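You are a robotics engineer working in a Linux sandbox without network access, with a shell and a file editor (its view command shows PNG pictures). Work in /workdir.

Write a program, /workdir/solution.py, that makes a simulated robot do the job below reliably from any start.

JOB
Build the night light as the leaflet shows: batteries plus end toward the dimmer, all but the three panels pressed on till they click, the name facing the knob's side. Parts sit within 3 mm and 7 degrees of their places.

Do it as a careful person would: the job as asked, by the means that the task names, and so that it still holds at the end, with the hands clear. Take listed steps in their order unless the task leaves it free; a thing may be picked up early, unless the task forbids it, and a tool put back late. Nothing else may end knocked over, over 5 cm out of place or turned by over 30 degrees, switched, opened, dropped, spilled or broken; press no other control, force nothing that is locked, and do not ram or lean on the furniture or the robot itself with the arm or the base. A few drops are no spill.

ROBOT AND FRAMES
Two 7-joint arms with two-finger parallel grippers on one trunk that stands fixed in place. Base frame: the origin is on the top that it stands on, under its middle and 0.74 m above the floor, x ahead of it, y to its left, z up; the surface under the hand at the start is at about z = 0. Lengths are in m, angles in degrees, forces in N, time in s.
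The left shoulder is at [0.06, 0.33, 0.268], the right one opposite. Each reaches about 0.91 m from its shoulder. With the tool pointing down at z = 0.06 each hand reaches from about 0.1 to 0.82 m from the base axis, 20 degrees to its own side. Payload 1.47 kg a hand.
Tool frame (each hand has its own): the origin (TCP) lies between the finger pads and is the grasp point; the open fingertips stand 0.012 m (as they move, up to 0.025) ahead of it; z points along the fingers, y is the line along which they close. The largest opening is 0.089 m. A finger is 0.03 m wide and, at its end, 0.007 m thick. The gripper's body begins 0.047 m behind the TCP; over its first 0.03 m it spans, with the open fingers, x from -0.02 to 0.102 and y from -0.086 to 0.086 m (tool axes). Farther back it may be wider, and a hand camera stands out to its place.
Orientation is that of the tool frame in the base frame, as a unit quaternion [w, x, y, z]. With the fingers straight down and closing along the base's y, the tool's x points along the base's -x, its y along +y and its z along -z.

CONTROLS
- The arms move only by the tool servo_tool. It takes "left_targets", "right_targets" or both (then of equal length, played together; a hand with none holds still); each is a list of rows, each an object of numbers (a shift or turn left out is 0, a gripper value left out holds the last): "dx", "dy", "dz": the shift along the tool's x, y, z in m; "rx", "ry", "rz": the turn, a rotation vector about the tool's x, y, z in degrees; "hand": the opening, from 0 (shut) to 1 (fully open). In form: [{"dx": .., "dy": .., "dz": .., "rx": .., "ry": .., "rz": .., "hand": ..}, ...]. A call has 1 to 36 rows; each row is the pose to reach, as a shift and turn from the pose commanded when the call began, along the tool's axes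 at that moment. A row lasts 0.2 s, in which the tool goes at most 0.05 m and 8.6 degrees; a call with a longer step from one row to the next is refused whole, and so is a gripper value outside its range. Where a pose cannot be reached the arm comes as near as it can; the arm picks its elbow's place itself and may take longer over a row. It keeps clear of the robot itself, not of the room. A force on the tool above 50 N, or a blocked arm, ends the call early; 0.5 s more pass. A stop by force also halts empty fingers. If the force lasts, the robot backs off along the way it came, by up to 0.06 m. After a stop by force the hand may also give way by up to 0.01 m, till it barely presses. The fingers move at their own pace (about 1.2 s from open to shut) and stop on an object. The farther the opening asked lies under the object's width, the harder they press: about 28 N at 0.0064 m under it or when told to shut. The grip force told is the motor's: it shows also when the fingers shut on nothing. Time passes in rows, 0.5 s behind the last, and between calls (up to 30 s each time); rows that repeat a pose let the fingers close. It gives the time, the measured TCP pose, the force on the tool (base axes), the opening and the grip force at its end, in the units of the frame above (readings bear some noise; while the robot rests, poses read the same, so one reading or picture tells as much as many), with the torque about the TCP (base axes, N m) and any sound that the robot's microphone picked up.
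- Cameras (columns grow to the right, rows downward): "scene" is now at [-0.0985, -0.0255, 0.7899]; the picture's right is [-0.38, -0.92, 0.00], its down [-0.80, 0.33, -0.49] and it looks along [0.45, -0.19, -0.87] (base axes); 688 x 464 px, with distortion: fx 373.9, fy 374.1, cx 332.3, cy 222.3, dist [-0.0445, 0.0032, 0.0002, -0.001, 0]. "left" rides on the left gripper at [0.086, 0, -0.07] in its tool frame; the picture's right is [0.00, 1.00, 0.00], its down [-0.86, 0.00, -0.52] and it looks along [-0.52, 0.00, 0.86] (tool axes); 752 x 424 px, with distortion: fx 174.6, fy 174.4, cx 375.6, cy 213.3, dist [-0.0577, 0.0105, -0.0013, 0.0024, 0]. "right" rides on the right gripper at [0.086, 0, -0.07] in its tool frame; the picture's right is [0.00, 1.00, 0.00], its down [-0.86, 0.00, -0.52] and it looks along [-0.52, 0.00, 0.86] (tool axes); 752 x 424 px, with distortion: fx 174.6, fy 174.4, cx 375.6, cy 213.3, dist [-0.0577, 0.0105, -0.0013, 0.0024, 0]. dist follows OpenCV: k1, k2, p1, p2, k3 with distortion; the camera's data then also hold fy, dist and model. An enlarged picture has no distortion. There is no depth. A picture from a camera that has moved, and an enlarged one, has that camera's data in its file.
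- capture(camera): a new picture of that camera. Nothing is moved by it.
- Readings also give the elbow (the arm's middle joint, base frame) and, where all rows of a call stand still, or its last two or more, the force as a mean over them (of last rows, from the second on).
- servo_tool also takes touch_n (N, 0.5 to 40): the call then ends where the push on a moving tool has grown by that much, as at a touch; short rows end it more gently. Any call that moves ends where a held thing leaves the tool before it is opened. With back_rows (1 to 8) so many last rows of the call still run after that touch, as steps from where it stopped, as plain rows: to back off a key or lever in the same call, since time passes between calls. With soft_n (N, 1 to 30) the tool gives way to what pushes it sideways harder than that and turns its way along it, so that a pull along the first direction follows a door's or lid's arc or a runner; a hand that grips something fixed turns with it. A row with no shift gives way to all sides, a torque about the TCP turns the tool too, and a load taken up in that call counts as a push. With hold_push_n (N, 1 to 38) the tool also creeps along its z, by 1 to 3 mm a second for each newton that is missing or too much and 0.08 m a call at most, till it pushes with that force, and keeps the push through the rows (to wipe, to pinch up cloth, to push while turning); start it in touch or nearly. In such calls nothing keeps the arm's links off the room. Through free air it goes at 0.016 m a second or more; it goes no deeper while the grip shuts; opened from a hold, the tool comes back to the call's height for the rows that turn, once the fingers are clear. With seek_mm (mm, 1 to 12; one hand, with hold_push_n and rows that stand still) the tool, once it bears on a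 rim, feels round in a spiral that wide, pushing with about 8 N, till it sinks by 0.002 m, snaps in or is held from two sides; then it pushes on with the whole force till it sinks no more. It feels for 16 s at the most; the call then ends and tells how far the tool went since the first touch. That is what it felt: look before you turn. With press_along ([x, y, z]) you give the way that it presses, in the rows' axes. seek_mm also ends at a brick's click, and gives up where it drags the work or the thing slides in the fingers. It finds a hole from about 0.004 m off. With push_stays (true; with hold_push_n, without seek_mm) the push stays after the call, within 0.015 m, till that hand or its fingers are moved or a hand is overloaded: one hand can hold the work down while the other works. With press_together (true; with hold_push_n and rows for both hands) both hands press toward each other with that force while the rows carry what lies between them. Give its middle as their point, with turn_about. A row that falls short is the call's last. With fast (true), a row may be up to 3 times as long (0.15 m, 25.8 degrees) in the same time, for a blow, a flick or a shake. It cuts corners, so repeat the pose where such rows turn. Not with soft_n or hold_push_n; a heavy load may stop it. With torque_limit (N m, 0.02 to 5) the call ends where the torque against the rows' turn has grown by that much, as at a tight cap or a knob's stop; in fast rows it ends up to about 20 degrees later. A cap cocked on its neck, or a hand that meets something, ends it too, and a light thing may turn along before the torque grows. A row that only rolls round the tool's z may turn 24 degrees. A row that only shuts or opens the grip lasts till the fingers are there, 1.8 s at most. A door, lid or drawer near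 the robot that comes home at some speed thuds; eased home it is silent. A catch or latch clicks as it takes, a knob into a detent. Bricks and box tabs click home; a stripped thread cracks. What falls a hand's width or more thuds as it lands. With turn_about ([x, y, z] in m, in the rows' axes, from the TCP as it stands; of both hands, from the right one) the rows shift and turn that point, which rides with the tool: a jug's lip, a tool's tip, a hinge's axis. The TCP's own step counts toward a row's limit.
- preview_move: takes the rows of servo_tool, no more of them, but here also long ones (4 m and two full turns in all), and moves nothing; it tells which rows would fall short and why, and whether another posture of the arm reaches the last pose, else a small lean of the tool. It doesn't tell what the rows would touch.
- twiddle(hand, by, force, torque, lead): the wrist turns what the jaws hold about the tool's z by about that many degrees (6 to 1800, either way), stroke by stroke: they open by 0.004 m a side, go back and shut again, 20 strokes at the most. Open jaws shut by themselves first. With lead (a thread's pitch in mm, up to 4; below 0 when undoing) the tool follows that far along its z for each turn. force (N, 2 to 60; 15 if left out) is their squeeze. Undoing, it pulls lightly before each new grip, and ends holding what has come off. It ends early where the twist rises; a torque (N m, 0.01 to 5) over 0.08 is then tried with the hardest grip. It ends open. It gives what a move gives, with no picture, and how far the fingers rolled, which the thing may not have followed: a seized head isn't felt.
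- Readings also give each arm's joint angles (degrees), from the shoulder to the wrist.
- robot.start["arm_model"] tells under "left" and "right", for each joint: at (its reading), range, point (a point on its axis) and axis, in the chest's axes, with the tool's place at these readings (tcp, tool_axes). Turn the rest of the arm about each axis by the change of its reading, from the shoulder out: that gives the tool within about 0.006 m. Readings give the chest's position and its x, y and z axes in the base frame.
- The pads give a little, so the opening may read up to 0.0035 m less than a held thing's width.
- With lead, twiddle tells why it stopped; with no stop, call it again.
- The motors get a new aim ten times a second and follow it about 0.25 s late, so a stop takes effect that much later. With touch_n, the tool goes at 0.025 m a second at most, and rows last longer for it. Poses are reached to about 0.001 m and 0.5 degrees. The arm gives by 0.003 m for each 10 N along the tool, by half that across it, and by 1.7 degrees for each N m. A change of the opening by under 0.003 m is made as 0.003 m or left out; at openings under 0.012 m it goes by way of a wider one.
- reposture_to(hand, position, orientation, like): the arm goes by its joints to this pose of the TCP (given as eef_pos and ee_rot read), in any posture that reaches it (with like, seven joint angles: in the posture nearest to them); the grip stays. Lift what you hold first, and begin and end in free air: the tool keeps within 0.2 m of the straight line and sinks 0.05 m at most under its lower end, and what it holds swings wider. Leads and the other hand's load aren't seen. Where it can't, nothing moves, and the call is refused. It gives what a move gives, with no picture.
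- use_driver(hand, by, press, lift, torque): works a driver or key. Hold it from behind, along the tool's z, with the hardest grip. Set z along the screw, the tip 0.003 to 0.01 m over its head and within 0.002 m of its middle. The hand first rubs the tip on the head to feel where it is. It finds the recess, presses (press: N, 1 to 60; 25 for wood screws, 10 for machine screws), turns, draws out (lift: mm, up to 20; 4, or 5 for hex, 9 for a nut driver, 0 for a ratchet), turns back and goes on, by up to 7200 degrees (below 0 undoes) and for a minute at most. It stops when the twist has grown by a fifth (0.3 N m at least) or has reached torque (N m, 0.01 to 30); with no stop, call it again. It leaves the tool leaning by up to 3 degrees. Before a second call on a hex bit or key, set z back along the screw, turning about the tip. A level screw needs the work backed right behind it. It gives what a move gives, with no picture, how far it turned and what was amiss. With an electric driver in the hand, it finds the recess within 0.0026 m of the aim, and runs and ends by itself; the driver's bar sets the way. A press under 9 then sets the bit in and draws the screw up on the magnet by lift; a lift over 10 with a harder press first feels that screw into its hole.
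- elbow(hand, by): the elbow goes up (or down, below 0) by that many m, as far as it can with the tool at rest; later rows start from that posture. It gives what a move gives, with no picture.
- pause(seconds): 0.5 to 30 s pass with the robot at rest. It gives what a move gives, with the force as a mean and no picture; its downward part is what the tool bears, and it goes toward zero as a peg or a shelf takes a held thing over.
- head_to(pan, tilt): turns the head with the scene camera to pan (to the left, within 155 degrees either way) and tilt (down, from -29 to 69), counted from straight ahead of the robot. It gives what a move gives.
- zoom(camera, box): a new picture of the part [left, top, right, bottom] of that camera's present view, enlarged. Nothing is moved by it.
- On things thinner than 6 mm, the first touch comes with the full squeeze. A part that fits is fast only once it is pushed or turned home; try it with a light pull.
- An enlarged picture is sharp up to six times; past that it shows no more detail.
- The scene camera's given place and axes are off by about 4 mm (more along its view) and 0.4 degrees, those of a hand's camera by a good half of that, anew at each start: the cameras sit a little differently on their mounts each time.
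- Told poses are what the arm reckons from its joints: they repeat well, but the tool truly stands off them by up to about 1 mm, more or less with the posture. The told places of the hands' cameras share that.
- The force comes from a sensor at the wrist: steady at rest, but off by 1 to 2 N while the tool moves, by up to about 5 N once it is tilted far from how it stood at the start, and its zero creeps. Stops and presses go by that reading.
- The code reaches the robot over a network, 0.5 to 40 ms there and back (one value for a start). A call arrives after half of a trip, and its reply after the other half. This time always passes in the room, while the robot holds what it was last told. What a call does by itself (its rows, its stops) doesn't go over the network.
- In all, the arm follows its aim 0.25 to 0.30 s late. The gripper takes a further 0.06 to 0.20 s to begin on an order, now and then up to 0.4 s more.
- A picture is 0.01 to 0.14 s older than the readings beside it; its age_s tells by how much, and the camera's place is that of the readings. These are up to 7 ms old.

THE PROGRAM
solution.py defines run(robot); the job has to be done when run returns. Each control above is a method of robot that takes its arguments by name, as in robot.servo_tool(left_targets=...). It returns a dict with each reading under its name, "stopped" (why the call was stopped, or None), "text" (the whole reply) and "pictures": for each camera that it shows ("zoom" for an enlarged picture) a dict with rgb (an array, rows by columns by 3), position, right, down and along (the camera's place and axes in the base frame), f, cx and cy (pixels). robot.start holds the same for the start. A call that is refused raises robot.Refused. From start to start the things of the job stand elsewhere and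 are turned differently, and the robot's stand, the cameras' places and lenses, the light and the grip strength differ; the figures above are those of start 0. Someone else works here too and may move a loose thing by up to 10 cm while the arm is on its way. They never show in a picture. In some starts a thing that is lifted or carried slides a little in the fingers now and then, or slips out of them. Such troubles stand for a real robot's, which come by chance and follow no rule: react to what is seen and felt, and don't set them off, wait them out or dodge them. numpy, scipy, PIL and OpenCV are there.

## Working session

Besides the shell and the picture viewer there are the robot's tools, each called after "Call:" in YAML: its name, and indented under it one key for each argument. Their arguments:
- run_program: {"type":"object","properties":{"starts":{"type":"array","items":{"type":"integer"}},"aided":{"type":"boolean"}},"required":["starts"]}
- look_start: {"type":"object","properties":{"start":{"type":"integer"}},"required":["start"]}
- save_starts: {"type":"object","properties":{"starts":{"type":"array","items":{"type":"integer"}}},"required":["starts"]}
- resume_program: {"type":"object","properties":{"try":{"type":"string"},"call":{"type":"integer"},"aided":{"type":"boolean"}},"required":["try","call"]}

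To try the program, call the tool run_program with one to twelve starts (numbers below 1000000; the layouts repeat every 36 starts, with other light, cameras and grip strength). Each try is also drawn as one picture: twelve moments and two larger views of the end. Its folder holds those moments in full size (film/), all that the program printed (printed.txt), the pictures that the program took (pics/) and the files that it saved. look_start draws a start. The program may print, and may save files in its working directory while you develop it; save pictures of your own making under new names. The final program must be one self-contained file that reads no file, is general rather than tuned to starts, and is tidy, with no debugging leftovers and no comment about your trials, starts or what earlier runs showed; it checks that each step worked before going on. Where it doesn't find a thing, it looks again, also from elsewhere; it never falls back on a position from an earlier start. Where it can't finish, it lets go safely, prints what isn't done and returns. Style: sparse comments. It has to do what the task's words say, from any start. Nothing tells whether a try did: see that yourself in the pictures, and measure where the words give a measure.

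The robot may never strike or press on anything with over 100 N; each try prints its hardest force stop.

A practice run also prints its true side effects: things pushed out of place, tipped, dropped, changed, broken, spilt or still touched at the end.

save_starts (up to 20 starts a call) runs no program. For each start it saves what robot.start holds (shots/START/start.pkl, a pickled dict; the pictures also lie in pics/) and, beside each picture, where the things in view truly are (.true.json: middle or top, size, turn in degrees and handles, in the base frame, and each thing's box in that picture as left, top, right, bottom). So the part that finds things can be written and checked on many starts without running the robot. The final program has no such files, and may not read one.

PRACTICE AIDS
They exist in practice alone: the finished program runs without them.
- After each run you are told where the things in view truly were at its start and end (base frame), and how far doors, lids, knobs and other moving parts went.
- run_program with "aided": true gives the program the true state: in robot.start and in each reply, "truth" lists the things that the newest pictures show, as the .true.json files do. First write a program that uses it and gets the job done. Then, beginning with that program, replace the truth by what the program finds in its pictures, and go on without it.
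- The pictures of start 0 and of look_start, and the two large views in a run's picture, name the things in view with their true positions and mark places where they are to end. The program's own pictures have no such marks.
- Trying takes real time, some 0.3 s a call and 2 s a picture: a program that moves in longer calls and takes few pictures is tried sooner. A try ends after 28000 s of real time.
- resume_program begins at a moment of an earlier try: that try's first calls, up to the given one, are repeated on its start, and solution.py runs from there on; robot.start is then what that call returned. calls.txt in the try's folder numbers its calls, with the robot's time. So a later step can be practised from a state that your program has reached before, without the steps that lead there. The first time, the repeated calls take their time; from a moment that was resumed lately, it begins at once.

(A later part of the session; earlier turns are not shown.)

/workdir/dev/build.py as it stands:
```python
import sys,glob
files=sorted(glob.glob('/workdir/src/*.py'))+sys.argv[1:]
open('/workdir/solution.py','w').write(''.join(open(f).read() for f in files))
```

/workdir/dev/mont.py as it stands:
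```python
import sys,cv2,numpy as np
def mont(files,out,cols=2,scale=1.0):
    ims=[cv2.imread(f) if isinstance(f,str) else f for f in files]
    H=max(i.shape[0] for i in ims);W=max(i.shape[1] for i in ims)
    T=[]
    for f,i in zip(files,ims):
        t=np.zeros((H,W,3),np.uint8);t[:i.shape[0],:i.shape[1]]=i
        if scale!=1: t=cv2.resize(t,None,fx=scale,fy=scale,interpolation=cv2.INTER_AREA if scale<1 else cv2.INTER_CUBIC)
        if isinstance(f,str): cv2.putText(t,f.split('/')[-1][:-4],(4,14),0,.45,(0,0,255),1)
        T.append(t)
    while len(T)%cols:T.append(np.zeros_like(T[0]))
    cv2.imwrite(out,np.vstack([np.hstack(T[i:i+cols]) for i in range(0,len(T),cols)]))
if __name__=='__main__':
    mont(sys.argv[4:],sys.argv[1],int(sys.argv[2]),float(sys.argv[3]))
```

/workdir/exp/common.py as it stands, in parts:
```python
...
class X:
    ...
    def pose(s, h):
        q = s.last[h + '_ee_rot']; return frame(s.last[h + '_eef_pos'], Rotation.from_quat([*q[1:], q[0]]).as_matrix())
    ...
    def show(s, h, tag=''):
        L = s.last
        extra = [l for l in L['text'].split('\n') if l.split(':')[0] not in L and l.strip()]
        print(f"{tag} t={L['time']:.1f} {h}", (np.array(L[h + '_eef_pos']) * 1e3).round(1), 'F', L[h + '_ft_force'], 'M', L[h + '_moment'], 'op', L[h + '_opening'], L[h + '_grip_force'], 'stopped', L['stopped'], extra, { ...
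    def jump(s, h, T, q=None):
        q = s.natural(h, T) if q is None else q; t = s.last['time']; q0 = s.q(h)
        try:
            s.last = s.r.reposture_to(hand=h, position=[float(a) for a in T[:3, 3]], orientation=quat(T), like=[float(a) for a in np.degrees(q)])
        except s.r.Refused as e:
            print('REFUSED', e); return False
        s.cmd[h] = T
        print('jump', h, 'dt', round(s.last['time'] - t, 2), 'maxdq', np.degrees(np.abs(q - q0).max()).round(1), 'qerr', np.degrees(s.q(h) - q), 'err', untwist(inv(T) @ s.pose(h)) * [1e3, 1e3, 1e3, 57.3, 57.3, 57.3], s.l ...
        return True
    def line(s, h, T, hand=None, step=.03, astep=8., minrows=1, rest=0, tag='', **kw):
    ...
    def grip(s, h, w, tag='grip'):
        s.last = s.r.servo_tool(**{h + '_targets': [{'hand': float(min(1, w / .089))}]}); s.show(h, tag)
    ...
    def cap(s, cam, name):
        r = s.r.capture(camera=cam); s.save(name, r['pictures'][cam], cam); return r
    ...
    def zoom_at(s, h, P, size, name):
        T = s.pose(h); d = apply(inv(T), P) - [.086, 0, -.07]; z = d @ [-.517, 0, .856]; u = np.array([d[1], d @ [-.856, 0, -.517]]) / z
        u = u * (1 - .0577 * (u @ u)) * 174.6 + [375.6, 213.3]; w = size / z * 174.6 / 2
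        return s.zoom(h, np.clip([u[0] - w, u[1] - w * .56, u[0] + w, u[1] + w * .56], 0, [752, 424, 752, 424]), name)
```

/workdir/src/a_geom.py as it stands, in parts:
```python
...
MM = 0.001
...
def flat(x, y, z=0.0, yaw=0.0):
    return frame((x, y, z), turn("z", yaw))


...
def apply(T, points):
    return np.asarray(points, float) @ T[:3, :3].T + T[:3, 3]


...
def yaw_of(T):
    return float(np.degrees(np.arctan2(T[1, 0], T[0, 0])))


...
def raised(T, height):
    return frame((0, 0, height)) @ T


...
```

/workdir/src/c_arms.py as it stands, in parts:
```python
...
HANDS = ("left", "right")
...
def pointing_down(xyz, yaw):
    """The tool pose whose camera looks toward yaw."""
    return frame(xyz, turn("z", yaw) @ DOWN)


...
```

```bash
cd /workdir && R=$(ls -d runs/* | tail -1); cut -c1-220 $R/printed.txt; python3 dev/mont.py pics/m.png 3 0.85 $R/b?.png
```

```text
grip t=1.8 right [456.2 -81.5 274.2] F [-0.2, -0.1, -0.1] M [0.01, -0.02, 0.0] op 0.02 0.0 stopped None [] {}
grip t=3.3 left [506.8 323.6 265.9] F [-0.2, 0.0, -0.2] M [0.0, -0.03, 0.0] op 0.0296 0.0 stopped None [] {}
jump right dt 2.2 maxdq 73.9 qerr [-0.07 -0.14  0.17  0.17 -0.16 -0.03  0.1 ] err [ 0.   -0.4   0.1  -0.08 -0.08 -0.  ] None
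 t=6.8 right [ 385.1 -236.1   85.1] F [0.0, 0.0, 0.2] M [0.0, 0.0, 0.0] op 0.02 0.0 stopped None [] {}
jump left dt 3.7 maxdq 152.4 qerr [-0.56 -0.01  0.62  0.08  0.71 -0.07 -0.8 ] err [-0.05 -0.22  0.   -0.09  0.07  0.35] None
 t=11.6 left [162.1 132.8  35.1] F [0.4, 0.1, 0.4] M [-0.03, 0.04, 0.0] op 0.0296 0.1 stopped None [] {}
grip t=13.0 left [161.8 133.2  34.3] F [0.2, 0.3, -0.2] M [-0.05, 0.01, 0.0] op 0.0144 27.5 stopped None [] {}
 t=14.1 left [161.7 133.6 119.6] F [-0.1, 0.3, -0.5] M [-0.05, -0.03, -0.01] op 0.0144 28.0 stopped None [] {}
jump left dt 3.9 maxdq 158.8 qerr [-4.63 -0.08  4.6   0.2  -1.01 -0.25  0.7 ] err [ 0.3   0.26  0.3   0.14 -0.18 -0.09] None
 t=19.1 left [ 244.5 -123.4   57.4] F [-0.1, 0.1, -0.3] M [-0.02, -0.02, 0.0] op 0.0144 27.9 stopped None [] {}
z56 t=20.1 left [ 244.4 -122.9   56. ] F [-0.1, -0.2, -0.1] M [0.03, -0.02, 0.0] op 0.0144 28.0 stopped None [] {}
z54 t=21.1 left [ 244.3 -123.1   53.7] F [0.2, 0.4, -0.3] M [-0.05, 0.03, 0.0] op 0.0144 27.6 stopped None [] {}
z52 t=22.0 left [ 244.4 -123.5   52.4] F [-0.4, -1.1, 1.0] M [-0.01, -0.01, 0.0] op 0.0144 28.0 stopped None [] {}
z50 t=22.9 left [ 244.2 -123.6   51.6] F [-0.6, 0.1, 3.0] M [0.0, 0.0, 0.0] op 0.0144 27.8 stopped None [] {}
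z48 t=23.9 left [ 244.  -123.6   50.6] F [-1.0, 1.4, 5.6] M [0.05, 0.03, -0.02] op 0.0144 27.8 stopped None [] {}
z46 t=24.9 left [ 244.  -123.7   50.3] F [-1.4, 1.5, 8.3] M [0.09, 0.04, 0.01] op 0.0144 27.5 stopped None [] {}
z44 t=25.8 left [ 244.1 -123.7   50.2] F [-2.3, 3.3, 12.7] M [0.13, 0.07, 0.01] op 0.0144 28.1 stopped None [] {}
z42 t=26.7 left [ 244.1 -123.6   50.1] F [-3.4, 6.6, 16.8] M [0.03, 0.1, -0.02] op 0.0144 27.7 stopped None [] {}
z40 t=27.7 left [ 244.4 -123.4   50.1] F [-4.4, 8.7, 20.9] M [0.04, 0.13, -0.02] op 0.0144 27.9 stopped None [] {}
z38 t=28.6 left [ 244.4 -123.4   50.1] F [-5.2, 10.9, 25.7] M [0.07, 0.17, -0.04] op 0.0144 28.3 stopped None [] {}
time: 28.6
left_eef_pos: [0.2444, -0.1234, 0.0501]
left_ee_rot: [0.003, 0.783, 0.623, -0.005]
left_ft_force: [-5.2, 10.9, 25.7]
left_moment: [0.07, 0.17, -0.04]
left_opening: 0.0144
left_grip_force: 28.3
left_joint angles: [70.3, 19.4, -2.5, 124.4, 2.2, 35.7, 143.0]
left_elbow: [0.1121, 0.193, 0.5268]
right_eef_pos: [0.3848, -0.2362, 0.0854]
right_ee_rot: [0.002, 0.706, 0.708, -0.001]
right_ft_force: [-0.1, 0.1, 0.2]
right_moment: [-0.03, -0.01, 0.0]
right_opening: 0.02
right_grip_force: 0.0
right_joint angles: [15.8, -10.2, 0.4, 154.6, -0.2, 35.5, -73.8]
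right_elbow: [0.0601, -0.3299, 0.5661]
left joints allow a turn about the tool's z of: [360.0, -60.0]
chest position: [-0.0, -0.0001, 0.268]
chest axes: [[1.0, 0.0, 0.0002], [0.0, 1.0, -0.0001], [-0.0002, 0.0001, 1.0]]
head pan, tilt: [5.0, 63.3]
 t=29.6 left [ 244.4 -123.2   50.1] F [0.1, -0.9, -1.6] M [-0.05, 0.0, -0.01] op 0.0144 28.2 stopped None [] {}
grip t=30.5 left [ 244.5 -123.6   51. ] F [0.1, -0.3, -0.3] M [0.05, 0.01, 0.0] op 0.0204 0.1 stopped None [] {}
 t=31.4 left [ 244.2 -123.6   91.3] F [0.0, 0.0, -0.7] M [0.0, -0.01, -0.01] op 0.0204 0.1 stopped None [] {}
```

View /workdir/pics/m.png

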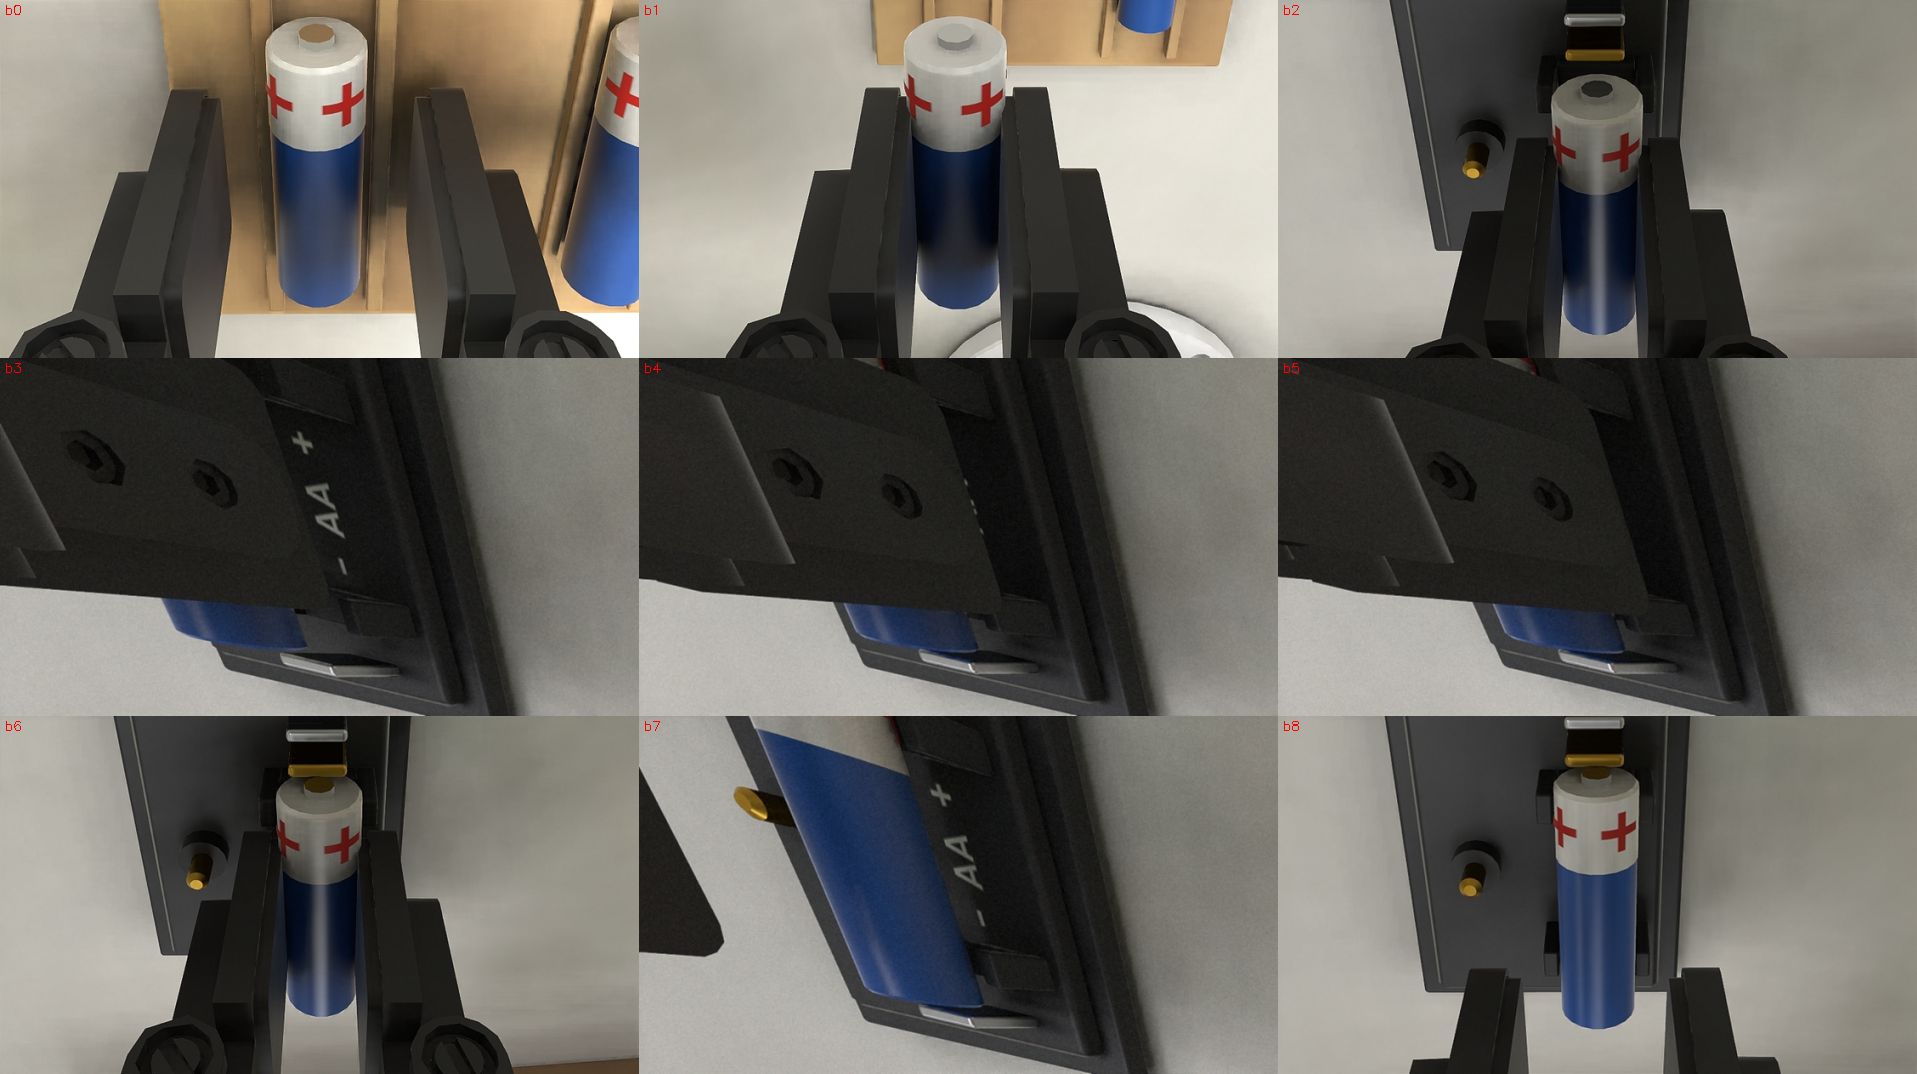

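```bash
cd /workdir && tail -3 runs/009_start27/calls.txt && cat > exp/e3.py <<'EOF'
BASE = flat(.247, -.0615, 0, 77)
def at(T, x, y, z, yaw=0): 
    P = T @ flat(x * MM, y * MM, z * MM, yaw); return pointing_down(P[:3, 3], yaw_of(P))
def run(robot):
    x = X(robot); print(robot.start.keys())
    x.last = robot.pause(seconds=.5); x.cmd = {h: x.pose(h) for h in HANDS}
    x.grip('left', 0); P = apply(BASE, [-.06, -.011, .025])
    x.line('left', at(BASE, -60.2, -11, 66, 180))
    x.line('left', at(BASE, -60.2, -11, 50, 180), step=.002, touch_n=2)
    x.zoom_at('right', P, .1, 'b0'); x.zoom_at('left', P, .12, 'b1')
    for z in range(58, 30, -2):
        x.line('left', at(BASE, -60.2, -11, z, 180), rest=1, tag=f'z{z}')
        if abs(x.last['left_ft_force'][2]) > 35: break
    x.zoom_at('right', P, .1, 'b2'); x.zoom_at('left', P, .12, 'b3')
    x.line('left', raised(x.pose('left'), .04))
    x.zoom_at('right', P, .1, 'b4'); x.zoom_at('left', P, .12, 'b5')
EOF
python3 dev/build.py exp/common.py exp/e3.py
cat > dev/last.sh <<'EOF'
R=$(ls -d /workdir/runs/* | tail -1); echo $R; cut -c1-${W:-200} $R/printed.txt; tail -1 $R/calls.txt; ls $R/b*.png >/dev/null 2>&1 && python3 /workdir/dev/mont.py /workdir/pics/m.png ${1:-3} ${2:-0.7} $(ls -v $R/b*.png)
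EOF
```

```text
30 31.4 s servo_tool
31 31.5 s zoom
32 31.5 s zoom
```

Call:
resume_program:
  try: "009_start27"
  call: 30
  aided: true

```text
start 27: the program ran to its end; ended at 47 s after 22 calls; force stops 0; side effects: none; picture: runs/010_start27/film.png
truly, at the start (base frame, m): night light base middle [0.247, -0.062, 0.026], turned 77.0 degrees; yellow moon panel middle [0.471, -0.206, 0.046], turned -84.0 degrees; blue name panel middle [0.48, -0.3, 0.06], turned -84.0 degrees; pink star panel middle [0.464, -0.131, 0.046], turned -84.0 degrees; battery middle [0.114, 0.121, 0.013], turned -76.0 degrees; battery middle [0.162, 0.133, 0.013], turned -76.0 degrees; white light strip middle [0.392, 0.267, 0.007], turned 42.0 degrees; wooden cover middle [0.24, -0.252, 0.018], turned -6.0 degrees; dimmer knob middle [0.188, 0.361, 0.009], turned 169.0 degrees; leaflet middle [0.605, 0.138, 0.133], turned -87.0 degrees; panel stand middle [0.473, -0.225, 0.009], turned -84.0 degrees; stock carton middle [0.65, 0.59, 0.04], turned -97.0 degrees
truly, at the end (base frame, m): night light base middle [0.247, -0.061, 0.026], turned 77.0 degrees; yellow moon panel middle [0.471, -0.206, 0.046], turned -84.0 degrees; blue name panel middle [0.48, -0.3, 0.06], turned -84.0 degrees; pink star panel middle [0.464, -0.131, 0.046], turned -84.0 degrees; battery middle [0.113, 0.121, 0.013], turned -76.0 degrees; battery middle [0.245, -0.122, 0.024], turned 77.0 degrees; white light strip middle [0.392, 0.267, 0.007], turned 42.0 degrees; wooden cover middle [0.24, -0.252, 0.018], turned -6.0 degrees; dimmer knob middle [0.188, 0.361, 0.009], turned 169.0 degrees; panel stand middle [0.473, -0.225, 0.009], turned -84.0 degrees; battery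 board middle [0.137, 0.127, 0.005], turned -76.0 degrees; pillar candle middle [0.65, -0.55, 0.055], turned -83.0 degrees; leaflet middle [0.605, 0.138, 0.133], turned -87.0 degrees
dict_keys(['stopped', 'text', 'time', 'left_eef_pos', 'left_ee_rot', 'left_ft_force', 'left_moment', 'left_opening', 'left_grip_force', 'left_joint angles', 'left_elbow', 'right_eef_pos', 'right_ee_rot', 'right_ft_force', 'right_moment', 'right_opening', 'right_grip_force', 'right_joint angles', 'right_elbow', "left joints allow a turn about the tool's z of", 'chest position', 'chest axes', 'head pan, tilt', 'truth', 'pictures', 'arm_model'])
grip t=33.6 left [ 244.4 -123.8   91.1] F [0.2, 0.3, -0.7] M [-0.04, 0.02, 0.0] op 0.0 21.0 stopped None [] {}
 t=34.3 left [ 244.6 -122.    65.4] F [0.2, 0.3, -0.2] M [-0.05, 0.02, -0.01] op 0.0 20.8 stopped None [] {}
 t=35.8 left [ 244.7 -122.4   60.8] F [0.1, 0.4, 0.5] M [-0.02, 0.0, 0.01] op 0.0 22.4 stopped stopped in row 5 (left hand): the force on the tool changed by as much as was asked; the commanded pose now lies on the row's line, as far along as the tool got [] {}
z58 t=36.8 left [ 244.7 -122.9   60.6] F [0.4, 2.8, 5.7] M [-0.07, 0.01, 0.0] op 0.0 22.1 stopped None [] {}
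z56 t=37.8 left [ 244.3 -123.1   58.7] F [0.1, 0.9, 3.5] M [0.0, -0.04, 0.0] op 0.0 22.3 stopped None [] {}
z54 t=38.7 left [ 244.7 -123.4   56.1] F [-0.1, 1.6, 3.8] M [0.01, -0.08, -0.01] op 0.0 21.9 stopped None [] {}
z52 t=39.6 left [ 244.7 -123.4   56. ] F [0.1, 1.9, 7.0] M [0.04, -0.05, -0.01] op 0.0 22.3 stopped None [] {}
z50 t=40.6 left [ 244.7 -123.4   55.9] F [-0.6, 4.1, 11.1] M [0.03, -0.01, -0.02] op 0.0 22.2 stopped None [] {}
z48 t=41.5 left [ 244.8 -123.5   55.8] F [-1.5, 5.9, 15.4] M [0.13, 0.0, -0.04] op 0.0 22.0 stopped None [] {}
z46 t=42.4 left [ 244.8 -123.5   55.8] F [-2.8, 8.5, 19.8] M [0.08, 0.01, -0.03] op 0.0 22.1 stopped None [] {}
z44 t=43.4 left [ 244.9 -123.6   55.7] F [-3.3, 10.5, 24.1] M [0.15, 0.11, -0.05] op 0.0 21.6 stopped None [] {}
z42 t=44.3 left [ 244.9 -123.7   55.7] F [-4.1, 13.1, 28.7] M [0.16, 0.18, -0.03] op 0.0 22.4 stopped None [] {}
z40 t=45.2 left [ 245.  -123.8   55.7] F [-4.7, 14.1, 31.5] M [0.15, 0.17, -0.07] op 0.0 21.7 stopped None [] {}
z38 t=46.2 left [ 245.1 -123.9   55.7] F [-5.6, 16.7, 36.4] M [0.19, 0.2, -0.09] op 0.0 21.7 stopped None [] {}
 t=47.2 left [ 244.5 -123.4   95.4] F [0.5, 0.1, 0.4] M [-0.01, 0.08, 0.0] op 0.0 21.2 stopped None [] {}
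```

```bash
cd /workdir && W=300 sh dev/last.sh | head -3
```

```text
/workdir/runs/010_start27
dict_keys(['stopped', 'text', 'time', 'left_eef_pos', 'left_ee_rot', 'left_ft_force', 'left_moment', 'left_opening', 'left_grip_force', 'left_joint angles', 'left_elbow', 'right_eef_pos', 'right_ee_rot', 'right_ft_force', 'right_moment', 'right_opening', 'right_grip_force', 'right_joint angles', 'ri
grip t=33.6 left [ 244.4 -123.8   91.1] F [0.2, 0.3, -0.7] M [-0.04, 0.02, 0.0] op 0.0 21.0 stopped None [] {}
```

View /workdir/pics/m.png

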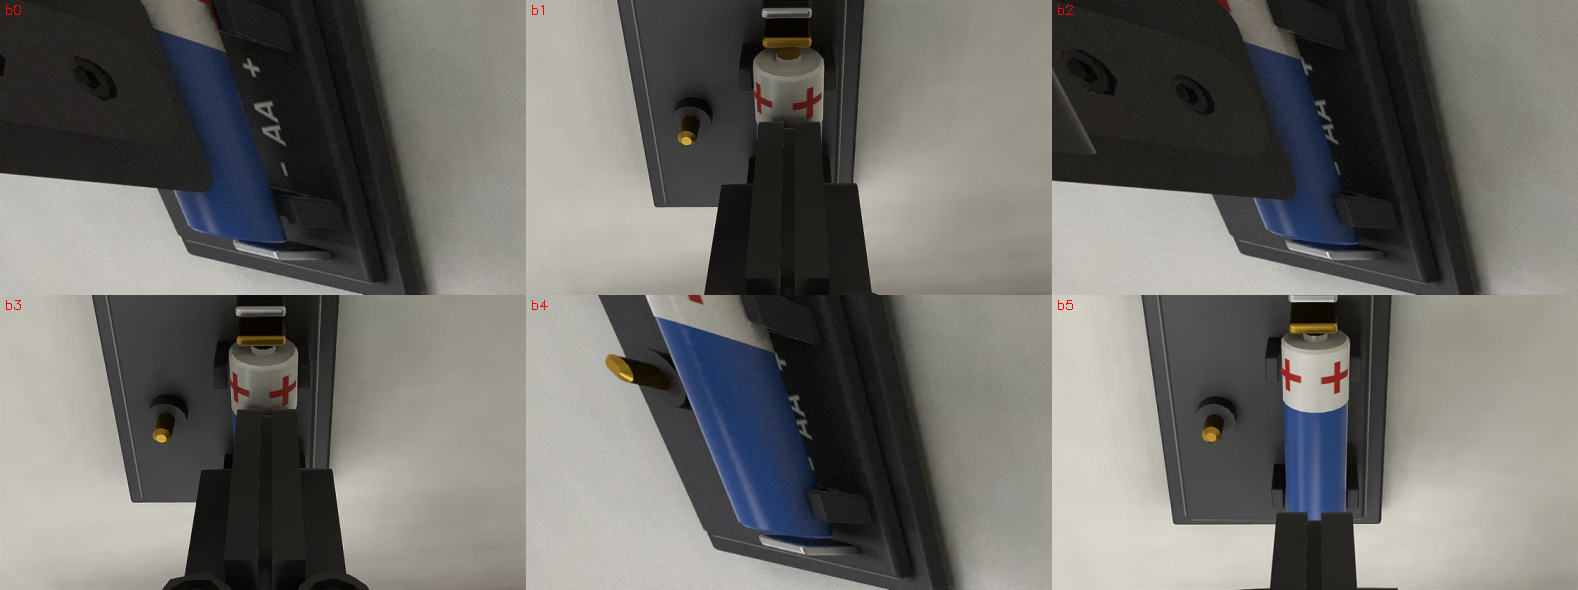

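```bash
cd /workdir && python3 - <<'EOF'
s=open('exp/common.py').read()
a=s.index("        extra = [l for l"); b=s.index("    def jump")
s=s[:a]+'''        extra = [l for l in L['text'].split('\\n') if l.strip() and not l.startswith(('time', 'left_', 'right_', 'chest', 'head pan', 'left joints', 'right joints', 'stopped in'))]
        print(f"{tag} t={L['time']:.1f} {h[0]}", (np.array(L[h + '_eef_pos']) * 1e3).round(1), 'F', L[h + '_ft_force'], 'M', L[h + '_moment'], 'op', L[h + '_opening'], (L['stopped'] or '')[:70], extra or '', [k for k in L if k not in s.r.start] or '')
'''+s[b:]
s=s.replace("print('jump', h,","0 and print('jump', h,")
s+='''def at(T, x, y, z, yaw=0):
    P = T @ flat(x * MM, y * MM, z * MM, yaw); return pointing_down(P[:3, 3], yaw_of(P))
'''
open('exp/common.py','w').write(s)
EOF
cat > exp/e4.py <<'EOF'
BASE = flat(.247, -.061, 0, 77)
def run(robot):
    x = X(robot)
    x.grip('left', .03)
    cell = flat(.1135, .121, 0, -76)
    x.jump('left', at(cell, 0, 0, 120, 180))
    x.line('left', at(cell, 0, 0, 13 + 24.9 - 3, 180))
    x.grip('left', 0)
    x.line('left', at(cell, 0, 0, 120, 180))
    x.jump('left', at(BASE, 1.8, -11, 120, 180))
    x.line('left', at(BASE, 1.8, -11, 58, 180))
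    x.line('left', at(BASE, 1.8, -11, 48, 180), step=.002, touch_n=2)
    x.grip('left', .02); x.line('left', at(BASE, 1.8, -11, 68, 180)); x.grip('left', 0)
    x.line('left', at(BASE, 1.8, -11, 50, 180), step=.002, touch_n=2)
    x.line('left', x.cmd['left'], rest=14, hold_push_n=25, soft_n=2, tag='push'); print(x.last['text'])
    x.line('left', raised(x.pose('left'), .08))
    x.grip('left', .03)
    strip = flat(.392, .267, 0, 42)
    x.jump('left', at(strip, 0, 0, 120, 180))
    x.line('left', at(strip, 0, 0, 13.2 + 24.9 - 5.5, 180)); x.zoom_at('left', strip[:3, 3], .2, 'b0')
    x.grip('left', 0)
    x.line('left', at(strip, 0, 0, 120, 180)); x.cap('left', 'b1')
    x.jump('left', at(BASE, 0, 13, 120, 180)); P = apply(BASE, [-.06, .013, .022])
    x.line('left', at(BASE, 0, 13, 60, 180)); x.cap('left', 'b2'); x.zoom_at('right', P, .1, 'b3')
    for z in np.arange(57, 36, -1.5):
        x.line('left', at(BASE, 0, 13, z, 180), rest=1, tag=f'z{z}')
        if abs(x.last['left_ft_force'][2]) > 10: break
    x.zoom_at('right', P, .1, 'b4'); x.cap('left', 'b5')
EOF
python3 dev/build.py exp/common.py exp/e4.py; tail -4 runs/010_start27/calls.txt
```

```text
49 46.2 s zoom
50 47.2 s servo_tool
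51 47.2 s zoom
52 47.2 s zoom
```

Call:
resume_program:
  try: "010_start27"
  call: 50
  aided: true

```text
start 27: the program ran to its end; ended at 91 s after 36 calls; force stops 0; side effects: nl bar is still touched; picture: runs/011_start27/film.png
truly, at the start (base frame, m): night light base middle [0.247, -0.062, 0.026], turned 77.0 degrees; yellow moon panel middle [0.471, -0.206, 0.046], turned -84.0 degrees; blue name panel middle [0.48, -0.3, 0.06], turned -84.0 degrees; pink star panel middle [0.464, -0.131, 0.046], turned -84.0 degrees; battery middle [0.114, 0.121, 0.013], turned -76.0 degrees; battery middle [0.162, 0.133, 0.013], turned -76.0 degrees; white light strip middle [0.392, 0.267, 0.007], turned 42.0 degrees; wooden cover middle [0.24, -0.252, 0.018], turned -6.0 degrees; dimmer knob middle [0.188, 0.361, 0.009], turned 169.0 degrees; leaflet middle [0.605, 0.138, 0.133], turned -87.0 degrees; panel stand middle [0.473, -0.225, 0.009], turned -84.0 degrees; stock carton middle [0.65, 0.59, 0.04], turned -97.0 degrees
truly, at the end (base frame, m): night light base middle [0.247, -0.061, 0.026], turned 77.0 degrees; yellow moon panel middle [0.471, -0.206, 0.046], turned -84.0 degrees; blue name panel middle [0.48, -0.3, 0.06], turned -84.0 degrees; pink star panel middle [0.464, -0.131, 0.046], turned -84.0 degrees; battery middle [0.258, -0.061, 0.024], turned 77.0 degrees; battery middle [0.245, -0.122, 0.024], turned 77.0 degrees; white light strip middle [0.235, -0.058, 0.025], turned 77.0 degrees; wooden cover middle [0.24, -0.252, 0.018], turned -6.0 degrees; dimmer knob middle [0.188, 0.361, 0.009], turned 169.0 degrees; panel stand middle [0.473, -0.225, 0.009], turned -84.0 degrees; battery board middle [0.139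, 0.128, 0.005], turned -76.0 degrees; leaflet middle [0.605, 0.138, 0.133], turned -87.0 degrees; pillar candle middle [0.65, -0.55, 0.055], turned -83.0 degrees
ed in row 5 (left hand): the force on the tool changed by as much  ['stopped in row 5 (left hand)']
push t=70.0 l [259.2 -61.5  55.6] F [-0.7, 1.4, 25.9] M [0.13, 0.02, -0.01] op 0.0  ['heard: snap'] ['left_mean force', 'right_mean force', 'heard']
time: 70.0
left_eef_pos: [0.2592, -0.0615, 0.0556]
left_ee_rot: [0.003, 0.784, 0.621, 0.001]
left_ft_force: [-0.7, 1.4, 25.9]
left_mean force: [-1.26, 2.7, 21.16]
left_moment: [0.13, 0.02, -0.01]
left_opening: 0.0
left_grip_force: 22.4
left_joint angles: [61.7, 11.3, 1.4, 135.3, -0.8, 33.2, 140.5]
left_elbow: [0.1112, 0.2342, 0.5451]
right_eef_pos: [0.385, -0.2362, 0.0854]
right_ee_rot: [0.002, 0.706, 0.708, 0.0]
right_ft_force: [-0.1, 0.0, -0.1]
right_mean force: [-0.07, 0.1, 0.06]
right_moment: [-0.01, -0.02, 0.0]
right_opening: 0.02
right_grip_force: 0.1
right_joint angles: [15.8, -10.2, 0.4, 154.6, -0.2, 35.5, -73.8]
right_elbow: [0.0601, -0.33, 0.5659]
left joints allow a turn about the tool's z of: [360.0, -40.0]
chest position: [-0.0, -0.0001, 0.268]
chest axes: [[1.0, 0.0, 0.0002], [0.0, 1.0, 0.0], [-0.0002, 0.0, 1.0]]
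head pan, tilt: [5.0, 63.3]
heard: snap
 t=71.2 l [256.7 -56.6 121.1] F [-0.4, -0.7, -0.1] M [0.11, -0.06, 0.0] op 0.0   
grip t=72.5 l [256.8 -56.8 121.2] F [-0.1, -0.2, 0.0] M [0.04, -0.02, 0.0] op 0.03   ['left_mean force', 'right_mean force']
 t=76.1 l [391.6 266.9  31.5] F [0.1, 0.1, -0.2] M [-0.02, 0.01, 0.0] op 0.03   
grip t=77.5 l [392.2 267.   32.5] F [0.1, -0.2, 0.2] M [0.06, -0.03, 0.0] op 0.014   ['left_mean force', 'right_mean force']
 t=78.6 l [392.1 267.  119.5] F [0.1, -0.4, -0.5] M [0.07, 0.02, 0.0] op 0.014   
 t=82.5 l [234.3 -57.6  59.7] F [-0.1, -0.3, -0.6] M [0.05, -0.01, 0.01] op 0.014   
z57.0 t=83.5 l [234.4 -57.9  57.3] F [-0.1, 0.1, -0.5] M [-0.01, -0.01, 0.0] op 0.014   
z55.5 t=84.4 l [234.3 -58.   55.6] F [0.0, -0.1, -0.6] M [0.02, 0.0, 0.01] op 0.014   
z54.0 t=85.3 l [234.4 -58.2  53.9] F [0.0, 0.0, -0.7] M [0.01, 0.0, 0.01] op 0.014   
z52.5 t=86.3 l [234.4 -58.4  52.6] F [-0.2, -0.2, -0.7] M [0.03, -0.02, 0.01] op 0.014   
z51.0 t=87.2 l [234.3 -58.1  51.4] F [-0.2, -0.1, -0.3] M [-0.01, -0.03, 0.01] op 0.014   
z49.5 t=88.2 l [234.3 -58.6  51.1] F [-0.6, 0.6, 3.3] M [-0.06, 0.01, 0.01] op 0.014   
z48.0 t=89.1 l [234.4 -58.6  51. ] F [-1.1, 1.2, 6.1] M [-0.03, 0.0, 0.01] op 0.014   
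z46.5 t=90.0 l [234.3 -58.9  50.8] F [-1.7, 2.1, 8.6] M [0.01, 0.0, 0.01] op 0.014   
z45.0 t=91.0 l [234.3 -59.   50.7] F [-2.7, 4.7, 13.8] M [0.03, 0.03, 0.04] op 0.014
```

```bash
cd /workdir && sh dev/last.sh | head -22
```

```text
/workdir/runs/011_start27
grip t=48.5 l [ 244.5 -123.6   96.1] F [0.0, -0.2, -0.1] M [0.03, 0.01, 0.0] op 0.03   ['left_mean force', 'right_mean force']
 t=53.2 l [113.7 121.1  34.4] F [-0.2, -0.3, 0.2] M [0.04, -0.03, 0.01] op 0.03   
grip t=54.5 l [113.6 121.2  34.5] F [-0.1, -0.3, 0.7] M [0.04, -0.02, 0.0] op 0.0144   ['left_mean force', 'right_mean force']
 t=55.7 l [113.3 121.1 119.8] F [-0.5, 0.1, -0.2] M [-0.02, -0.07, 0.0] op 0.0144   
 t=60.3 l [258.1 -61.8  57.8] F [0.0, 0.0, -0.3] M [0.01, 0.0, 0.0] op 0.0144   
 t=61.9 l [258.  -62.5  51.8] F [0.5, -1.3, -2.5] M [0.0, -0.03, 0.01] op 0.0144 stopped in row 6 (left hand): the force on the tool changed by as much  ['stopped in row 6 (left hand)']
grip t=63.1 l [257.9 -61.4  52.7] F [-0.3, -0.3, -0.1] M [0.04, -0.04, 0.0] op 0.02   ['left_mean force', 'right_mean force']
 t=63.8 l [258.4 -60.5  68.7] F [-0.2, -0.3, -0.4] M [0.04, -0.02, 0.0] op 0.02   
grip t=64.9 l [258.5 -60.6  68.6] F [-0.4, -0.1, -0.1] M [0.03, -0.06, 0.0] op 0.0   ['left_mean force', 'right_mean force']
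 t=66.5 l [258.9 -61.   62.2] F [-0.5, -0.1, -0.1] M [0.01, -0.07, 0.0] op 0.0 stopped in row 5 (left hand): the force on the tool changed by as much  ['stopped in row 5 (left hand)']
push t=70.0 l [259.2 -61.5  55.6] F [-0.7, 1.4, 25.9] M [0.13, 0.02, -0.01] op 0.0  ['heard: snap'] ['left_mean force', 'right_mean force', 'heard']
time: 70.0
left_eef_pos: [0.2592, -0.0615, 0.0556]
left_ee_rot: [0.003, 0.784, 0.621, 0.001]
left_ft_force: [-0.7, 1.4, 25.9]
left_mean force: [-1.26, 2.7, 21.16]
left_moment: [0.13, 0.02, -0.01]
left_opening: 0.0
left_grip_force: 22.4
left_joint angles: [61.7, 11.3, 1.4, 135.3, -0.8, 33.2, 140.5]
left_elbow: [0.1112, 0.2342, 0.5451]
```

View /workdir/pics/m.png

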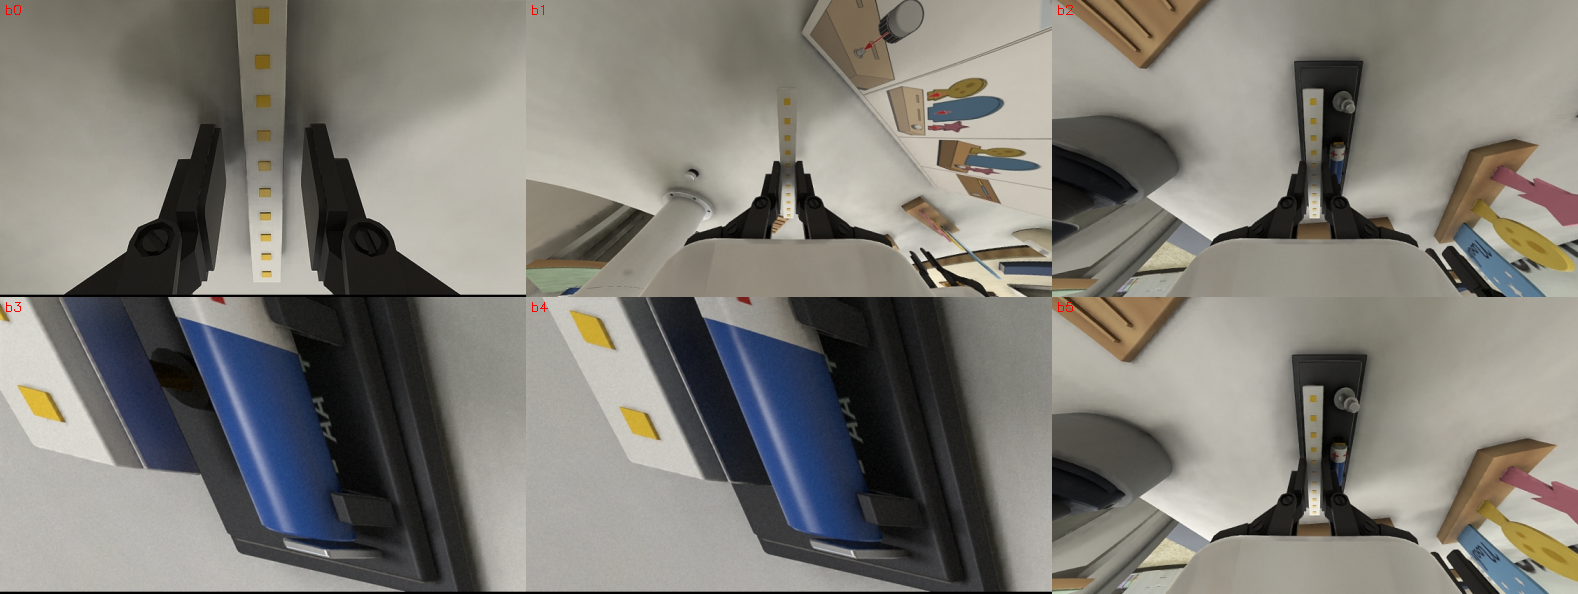

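```bash
cd /workdir && sed -i "s/, \[k for k in L if k not in s.r.start\] or '')/)/" exp/common.py
cat > exp/e5.py <<'EOF'
BASE = flat(.247, -.061, 0, 77)
def press(x, h, T, z0, force):
    x.line(h, raised(T, z0 + .006)); x.grip(h, 0)
    x.line(h, raised(T, z0 - .008), step=.002, touch_n=3, tag='touch')
    for f in force: x.line(h, x.cmd[h], rest=7, hold_push_n=f, soft_n=2, tag=f'push{f}')
    x.line(h, x.cmd[h], rest=5, hold_push_n=1, soft_n=1, tag='unload')
    x.line(h, raised(x.pose(h), .06), tag='up60')
def run(robot):
    x = X(robot)
    x.cmd['left'] = at(BASE, 0, 13, 45, 180)
    x.line('left', at(BASE, 0, 13, 51, 180)); x.grip('left', .019)
    press(x, 'left', at(BASE, 0, 13, 0, 180), .057, (10, 15, 20, 25, 30, 36))
    x.cap('left', 'b0')
    x.jump('left', pointing_down((.25, .12, .2), 257))
    cover = flat(.24, -.252, 0, -6)
    x.line('right', raised(x.pose('right'), .1), hand=.075)
    x.jump('right', at(cover, 0, 0, 150, 180))
    x.line('right', at(cover, 0, 0, 36 + 21.3 - 18, 180)); x.cap('right', 'b1')
    x.grip('right', 0)
    x.line('right', at(cover, 0, 0, 150, 180)); x.cap('right', 'b2')
    x.jump('right', at(BASE, 0, 0, 150, 180))
    x.line('right', at(BASE, 0, 0, 100, 180)); x.cap('right', 'b3'); x.zoom_at('left', BASE[:3, 3] + [0, 0, .04], .25, 'b4')
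    x.line('right', at(BASE, 0, 0, 60, 180), step=.004, touch_n=3)
    for z in np.arange(58, 30, -1.5):
        x.line('right', at(BASE, 0, 0, z, 180), rest=1, tag=f'z{z}')
        if abs(x.last['right_ft_force'][2]) > 8: break
    x.cap('right', 'b5')
    for f in (10, 15, 20, 25, 30, 36): x.line('right', x.cmd['right'], rest=7, hold_push_n=f, soft_n=2, tag=f'push{f}')
    x.line('right', x.cmd['right'], rest=5, hold_push_n=1, soft_n=1, tag='unload')
    x.grip('right', .075); x.line('right', raised(x.pose('right'), .08), tag='up80'); x.cap('right', 'b6'); x.zoom_at('left', BASE[:3, 3] + [0, 0, .04], .25, 'b7')
EOF
python3 dev/build.py exp/common.py exp/e5.py; tail -4 runs/011_start27/calls.txt
```

```text
83 90.0 s servo_tool
84 91.0 s servo_tool
85 91.0 s zoom
86 91.0 s capture
```

Call:
resume_program:
  try: "011_start27"
  call: 84
  aided: true

```text
start 27: the program ran to its end; ended at 155 s after 49 calls; force stops 0; side effects: none; picture: runs/012_start27/film.png
truly, at the start (base frame, m): night light base middle [0.247, -0.062, 0.026], turned 77.0 degrees; yellow moon panel middle [0.471, -0.206, 0.046], turned -84.0 degrees; blue name panel middle [0.48, -0.3, 0.06], turned -84.0 degrees; pink star panel middle [0.464, -0.131, 0.046], turned -84.0 degrees; battery middle [0.114, 0.121, 0.013], turned -76.0 degrees; battery middle [0.162, 0.133, 0.013], turned -76.0 degrees; white light strip middle [0.392, 0.267, 0.007], turned 42.0 degrees; wooden cover middle [0.24, -0.252, 0.018], turned -6.0 degrees; dimmer knob middle [0.188, 0.361, 0.009], turned 169.0 degrees; leaflet middle [0.605, 0.138, 0.133], turned -87.0 degrees; panel stand middle [0.473, -0.225, 0.009], turned -84.0 degrees; stock carton middle [0.65, 0.59,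 0.04], turned -97.0 degrees
truly, at the end (base frame, m): night light base middle [0.244, -0.066, 0.026], turned 77.0 degrees; yellow moon panel middle [0.471, -0.206, 0.046], turned -84.0 degrees; blue name panel middle [0.48, -0.3, 0.06], turned -84.0 degrees; pink star panel middle [0.464, -0.131, 0.046], turned -84.0 degrees; battery middle [0.255, -0.066, 0.024], turned 77.0 degrees; battery middle [0.241, -0.127, 0.024], turned 77.0 degrees; white light strip middle [0.231, -0.063, 0.024], turned 77.0 degrees; wooden cover middle [0.244, -0.066, 0.026], turned 77.0 degrees; dimmer knob middle [0.188, 0.361, 0.009], turned 169.0 degrees; battery board middle [0.139, 0.128, 0.005], turned -76.0 degrees; panel stand middle [0.473, -0.225, 0.009], turned -84.0 degrees; leaflet middle [0.605, 0.138, 0.133], turned -87.0 degrees
 [0.12, -0.04, -0.03] op 0.0  
push36 t=109.6 l [234.3 -58.4  55.3] F [-0.7, -0.6, 34.7] M [0.1, -0.03, -0.02] op 0.0  
unload t=111.4 l [231.7 -52.5  55.7] F [-0.5, -2.0, 2.2] M [-0.02, -0.04, -0.01] op 0.0  
up60 t=112.5 l [231.5 -51.3 114.8] F [-0.4, -0.1, -0.4] M [0.03, -0.07, 0.0] op 0.0  
 t=115.6 r [ 384.9 -236.1  185.7] F [0.5, 0.3, 0.2] M [-0.04, 0.07, 0.01] op 0.0744  
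 t=119.8 r [ 239.4 -252.    39.3] F [-0.1, 0.2, 0.0] M [-0.03, 0.0, 0.01] op 0.0744  
grip t=121.7 r [ 239.4 -251.9   39.5] F [-0.2, 0.3, 0.1] M [-0.02, -0.08, 0.04] op 0.058  
 t=123.0 r [ 239.6 -251.9  149.9] F [0.0, 0.3, -1.6] M [-0.04, 0.0, 0.0] op 0.058  
 t=126.2 r [247.3 -61.   99.3] F [0.2, 0.1, -1.1] M [-0.02, 0.03, 0.01] op 0.058  
 t=129.1 r [246.9 -61.4  59.5] F [0.3, 0.0, -0.9] M [-0.01, 0.04, 0.01] op 0.058  
z58.0 t=130.0 r [247.1 -61.   57.8] F [0.3, 0.1, -1.0] M [-0.02, 0.04, 0.0] op 0.058  
z56.5 t=130.9 r [247.1 -61.   56.5] F [0.2, 0.1, -1.4] M [-0.02, 0.02, 0.01] op 0.058  
z55.0 t=131.9 r [247.1 -61.3  55.2] F [0.1, 0.0, -1.1] M [0.0, 0.02, 0.01] op 0.058  
z53.5 t=132.8 r [246.8 -61.   53.7] F [0.0, 0.0, -1.2] M [0.0, -0.01, 0.01] op 0.058  
z52.0 t=133.8 r [246.7 -61.3  52.4] F [0.3, 0.2, -1.0] M [-0.04, 0.04, 0.0] op 0.058  
z50.5 t=134.7 r [247.  -61.5  50.5] F [0.5, -0.2, -0.7] M [-0.05, 0.03, 0.02] op 0.058  
z49.0 t=135.6 r [246.9 -61.4  49.1] F [0.4, 0.0, -1.1] M [-0.04, 0.04, 0.01] op 0.058  
z47.5 t=136.6 r [247.1 -61.3  48.6] F [0.5, -0.6, 1.4] M [0.0, 0.05, 0.0] op 0.058  
z46.0 t=137.5 r [247.2 -61.3  48.6] F [-0.4, -2.2, 5.6] M [0.02, 0.09, 0.01] op 0.058  
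z44.5 t=138.4 r [247.3 -61.5  48.5] F [-1.6, -4.2, 10.7] M [-0.04, 0.15, 0.0] op 0.058  
push10 t=140.6 r [247.2 -61.5  48.5] F [0.0, -1.9, 9.3] M [-0.09, 0.15, 0.01] op 0.058  
push15 t=142.8 r [247.2 -61.5  48.4] F [-0.2, -2.7, 15.9] M [-0.16, 0.18, 0.02] op 0.058  
push20 t=144.9 r [247.3 -61.7  48.3] F [-0.2, -0.7, 18.8] M [-0.11, 0.19, 0.01] op 0.058  
push25 t=147.0 r [247.2 -61.7  45.9] F [-2.3, -0.9, 23.3] M [0.03, 0.12, 0.0] op 0.058  ['heard: snap']
push30 t=149.2 r [247.4 -61.4  35.5] F [0.6, -0.9, 22.7] M [-0.01, 0.17, 0.01] op 0.058  
push36 t=151.3 r [247.6 -60.9  27.3] F [2.1, -0.5, 30.4] M [-0.2, 0.13, -0.05] op 0.058  
unload t=153.0 r [244.5 -65.9  27.7] F [2.2, 1.0, 0.1] M [-0.3, 0.23, 0.23] op 0.058  
grip t=154.2 r [244.3 -65.8  26.7] F [0.4, 0.1, 0.0] M [-0.02, 0.06, 0.01] op 0.0751  
up80 t=155.3 r [243.3 -66.4 106. ] F [0.4, -0.1, -0.7] M [0.01, 0.05, 0.01] op 0.0751
```

```bash
cd /workdir && sh dev/last.sh | head -24; tail -3 $(ls -d runs/*|tail -1)/calls.txt
```

```text
/workdir/runs/012_start27
 t=91.7 l [234.4 -57.9  51.2] F [0.0, -0.5, 0.3] M [-0.07, 0.04, 0.01] op 0.014  
grip t=93.2 l [234.4 -57.9  51.3] F [0.1, -0.1, -0.3] M [0.03, 0.02, 0.01] op 0.0189  
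 t=94.0 l [234.6 -57.8  62.8] F [-0.4, 0.0, -0.2] M [0.0, -0.05, 0.01] op 0.0189  
grip t=95.2 l [234.6 -57.8  62.8] F [-0.2, 0.2, -0.2] M [-0.02, -0.03, 0.01] op 0.0  
touch t=96.8 l [234.5 -58.1  56.7] F [-0.2, -0.3, 0.8] M [0.06, -0.02, 0.01] op 0.0 stopped in row 5 (left hand): the force on the tool changed by as much 
push10 t=98.9 l [234.5 -59.1  56.4] F [-0.4, 1.0, 10.1] M [0.16, -0.05, 0.01] op 0.0  
push15 t=101.1 l [234.6 -59.   56.3] F [-0.5, 0.0, 13.2] M [0.09, -0.02, 0.01] op 0.0  
push20 t=103.2 l [234.3 -58.4  55.4] F [-0.3, 1.9, 21.6] M [0.22, 0.0, -0.02] op 0.0  ['heard: snap']
push25 t=105.3 l [234.4 -58.5  55.4] F [-0.7, 0.4, 24.4] M [0.07, 0.0, -0.01] op 0.0  
push30 t=107.5 l [234.3 -58.4  55.4] F [0.7, -1.2, 26.9] M [0.12, -0.04, -0.03] op 0.0  
push36 t=109.6 l [234.3 -58.4  55.3] F [-0.7, -0.6, 34.7] M [0.1, -0.03, -0.02] op 0.0  
unload t=111.4 l [231.7 -52.5  55.7] F [-0.5, -2.0, 2.2] M [-0.02, -0.04, -0.01] op 0.0  
up60 t=112.5 l [231.5 -51.3 114.8] F [-0.4, -0.1, -0.4] M [0.03, -0.07, 0.0] op 0.0  
 t=115.6 r [ 384.9 -236.1  185.7] F [0.5, 0.3, 0.2] M [-0.04, 0.07, 0.01] op 0.0744  
 t=119.8 r [ 239.4 -252.    39.3] F [-0.1, 0.2, 0.0] M [-0.03, 0.0, 0.01] op 0.0744  
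grip t=121.7 r [ 239.4 -251.9   39.5] F [-0.2, 0.3, 0.1] M [-0.02, -0.08, 0.04] op 0.058  
 t=123.0 r [ 239.6 -251.9  149.9] F [0.0, 0.3, -1.6] M [-0.04, 0.0, 0.0] op 0.058  
 t=126.2 r [247.3 -61.   99.3] F [0.2, 0.1, -1.1] M [-0.02, 0.03, 0.01] op 0.058  
 t=129.1 r [246.9 -61.4  59.5] F [0.3, 0.0, -0.9] M [-0.01, 0.04, 0.01] op 0.058  
z58.0 t=130.0 r [247.1 -61.   57.8] F [0.3, 0.1, -1.0] M [-0.02, 0.04, 0.0] op 0.058  
z56.5 t=130.9 r [247.1 -61.   56.5] F [0.2, 0.1, -1.4] M [-0.02, 0.02, 0.01] op 0.058  
z55.0 t=131.9 r [247.1 -61.3  55.2] F [0.1, 0.0, -1.1] M [0.0, 0.02, 0.01] op 0.058  
z53.5 t=132.8 r [246.8 -61.   53.7] F [0.0, 0.0, -1.2] M [0.0, -0.01, 0.01] op 0.058  
131 155.3 s servo_tool
132 155.3 s capture
133 155.4 s zoom
```

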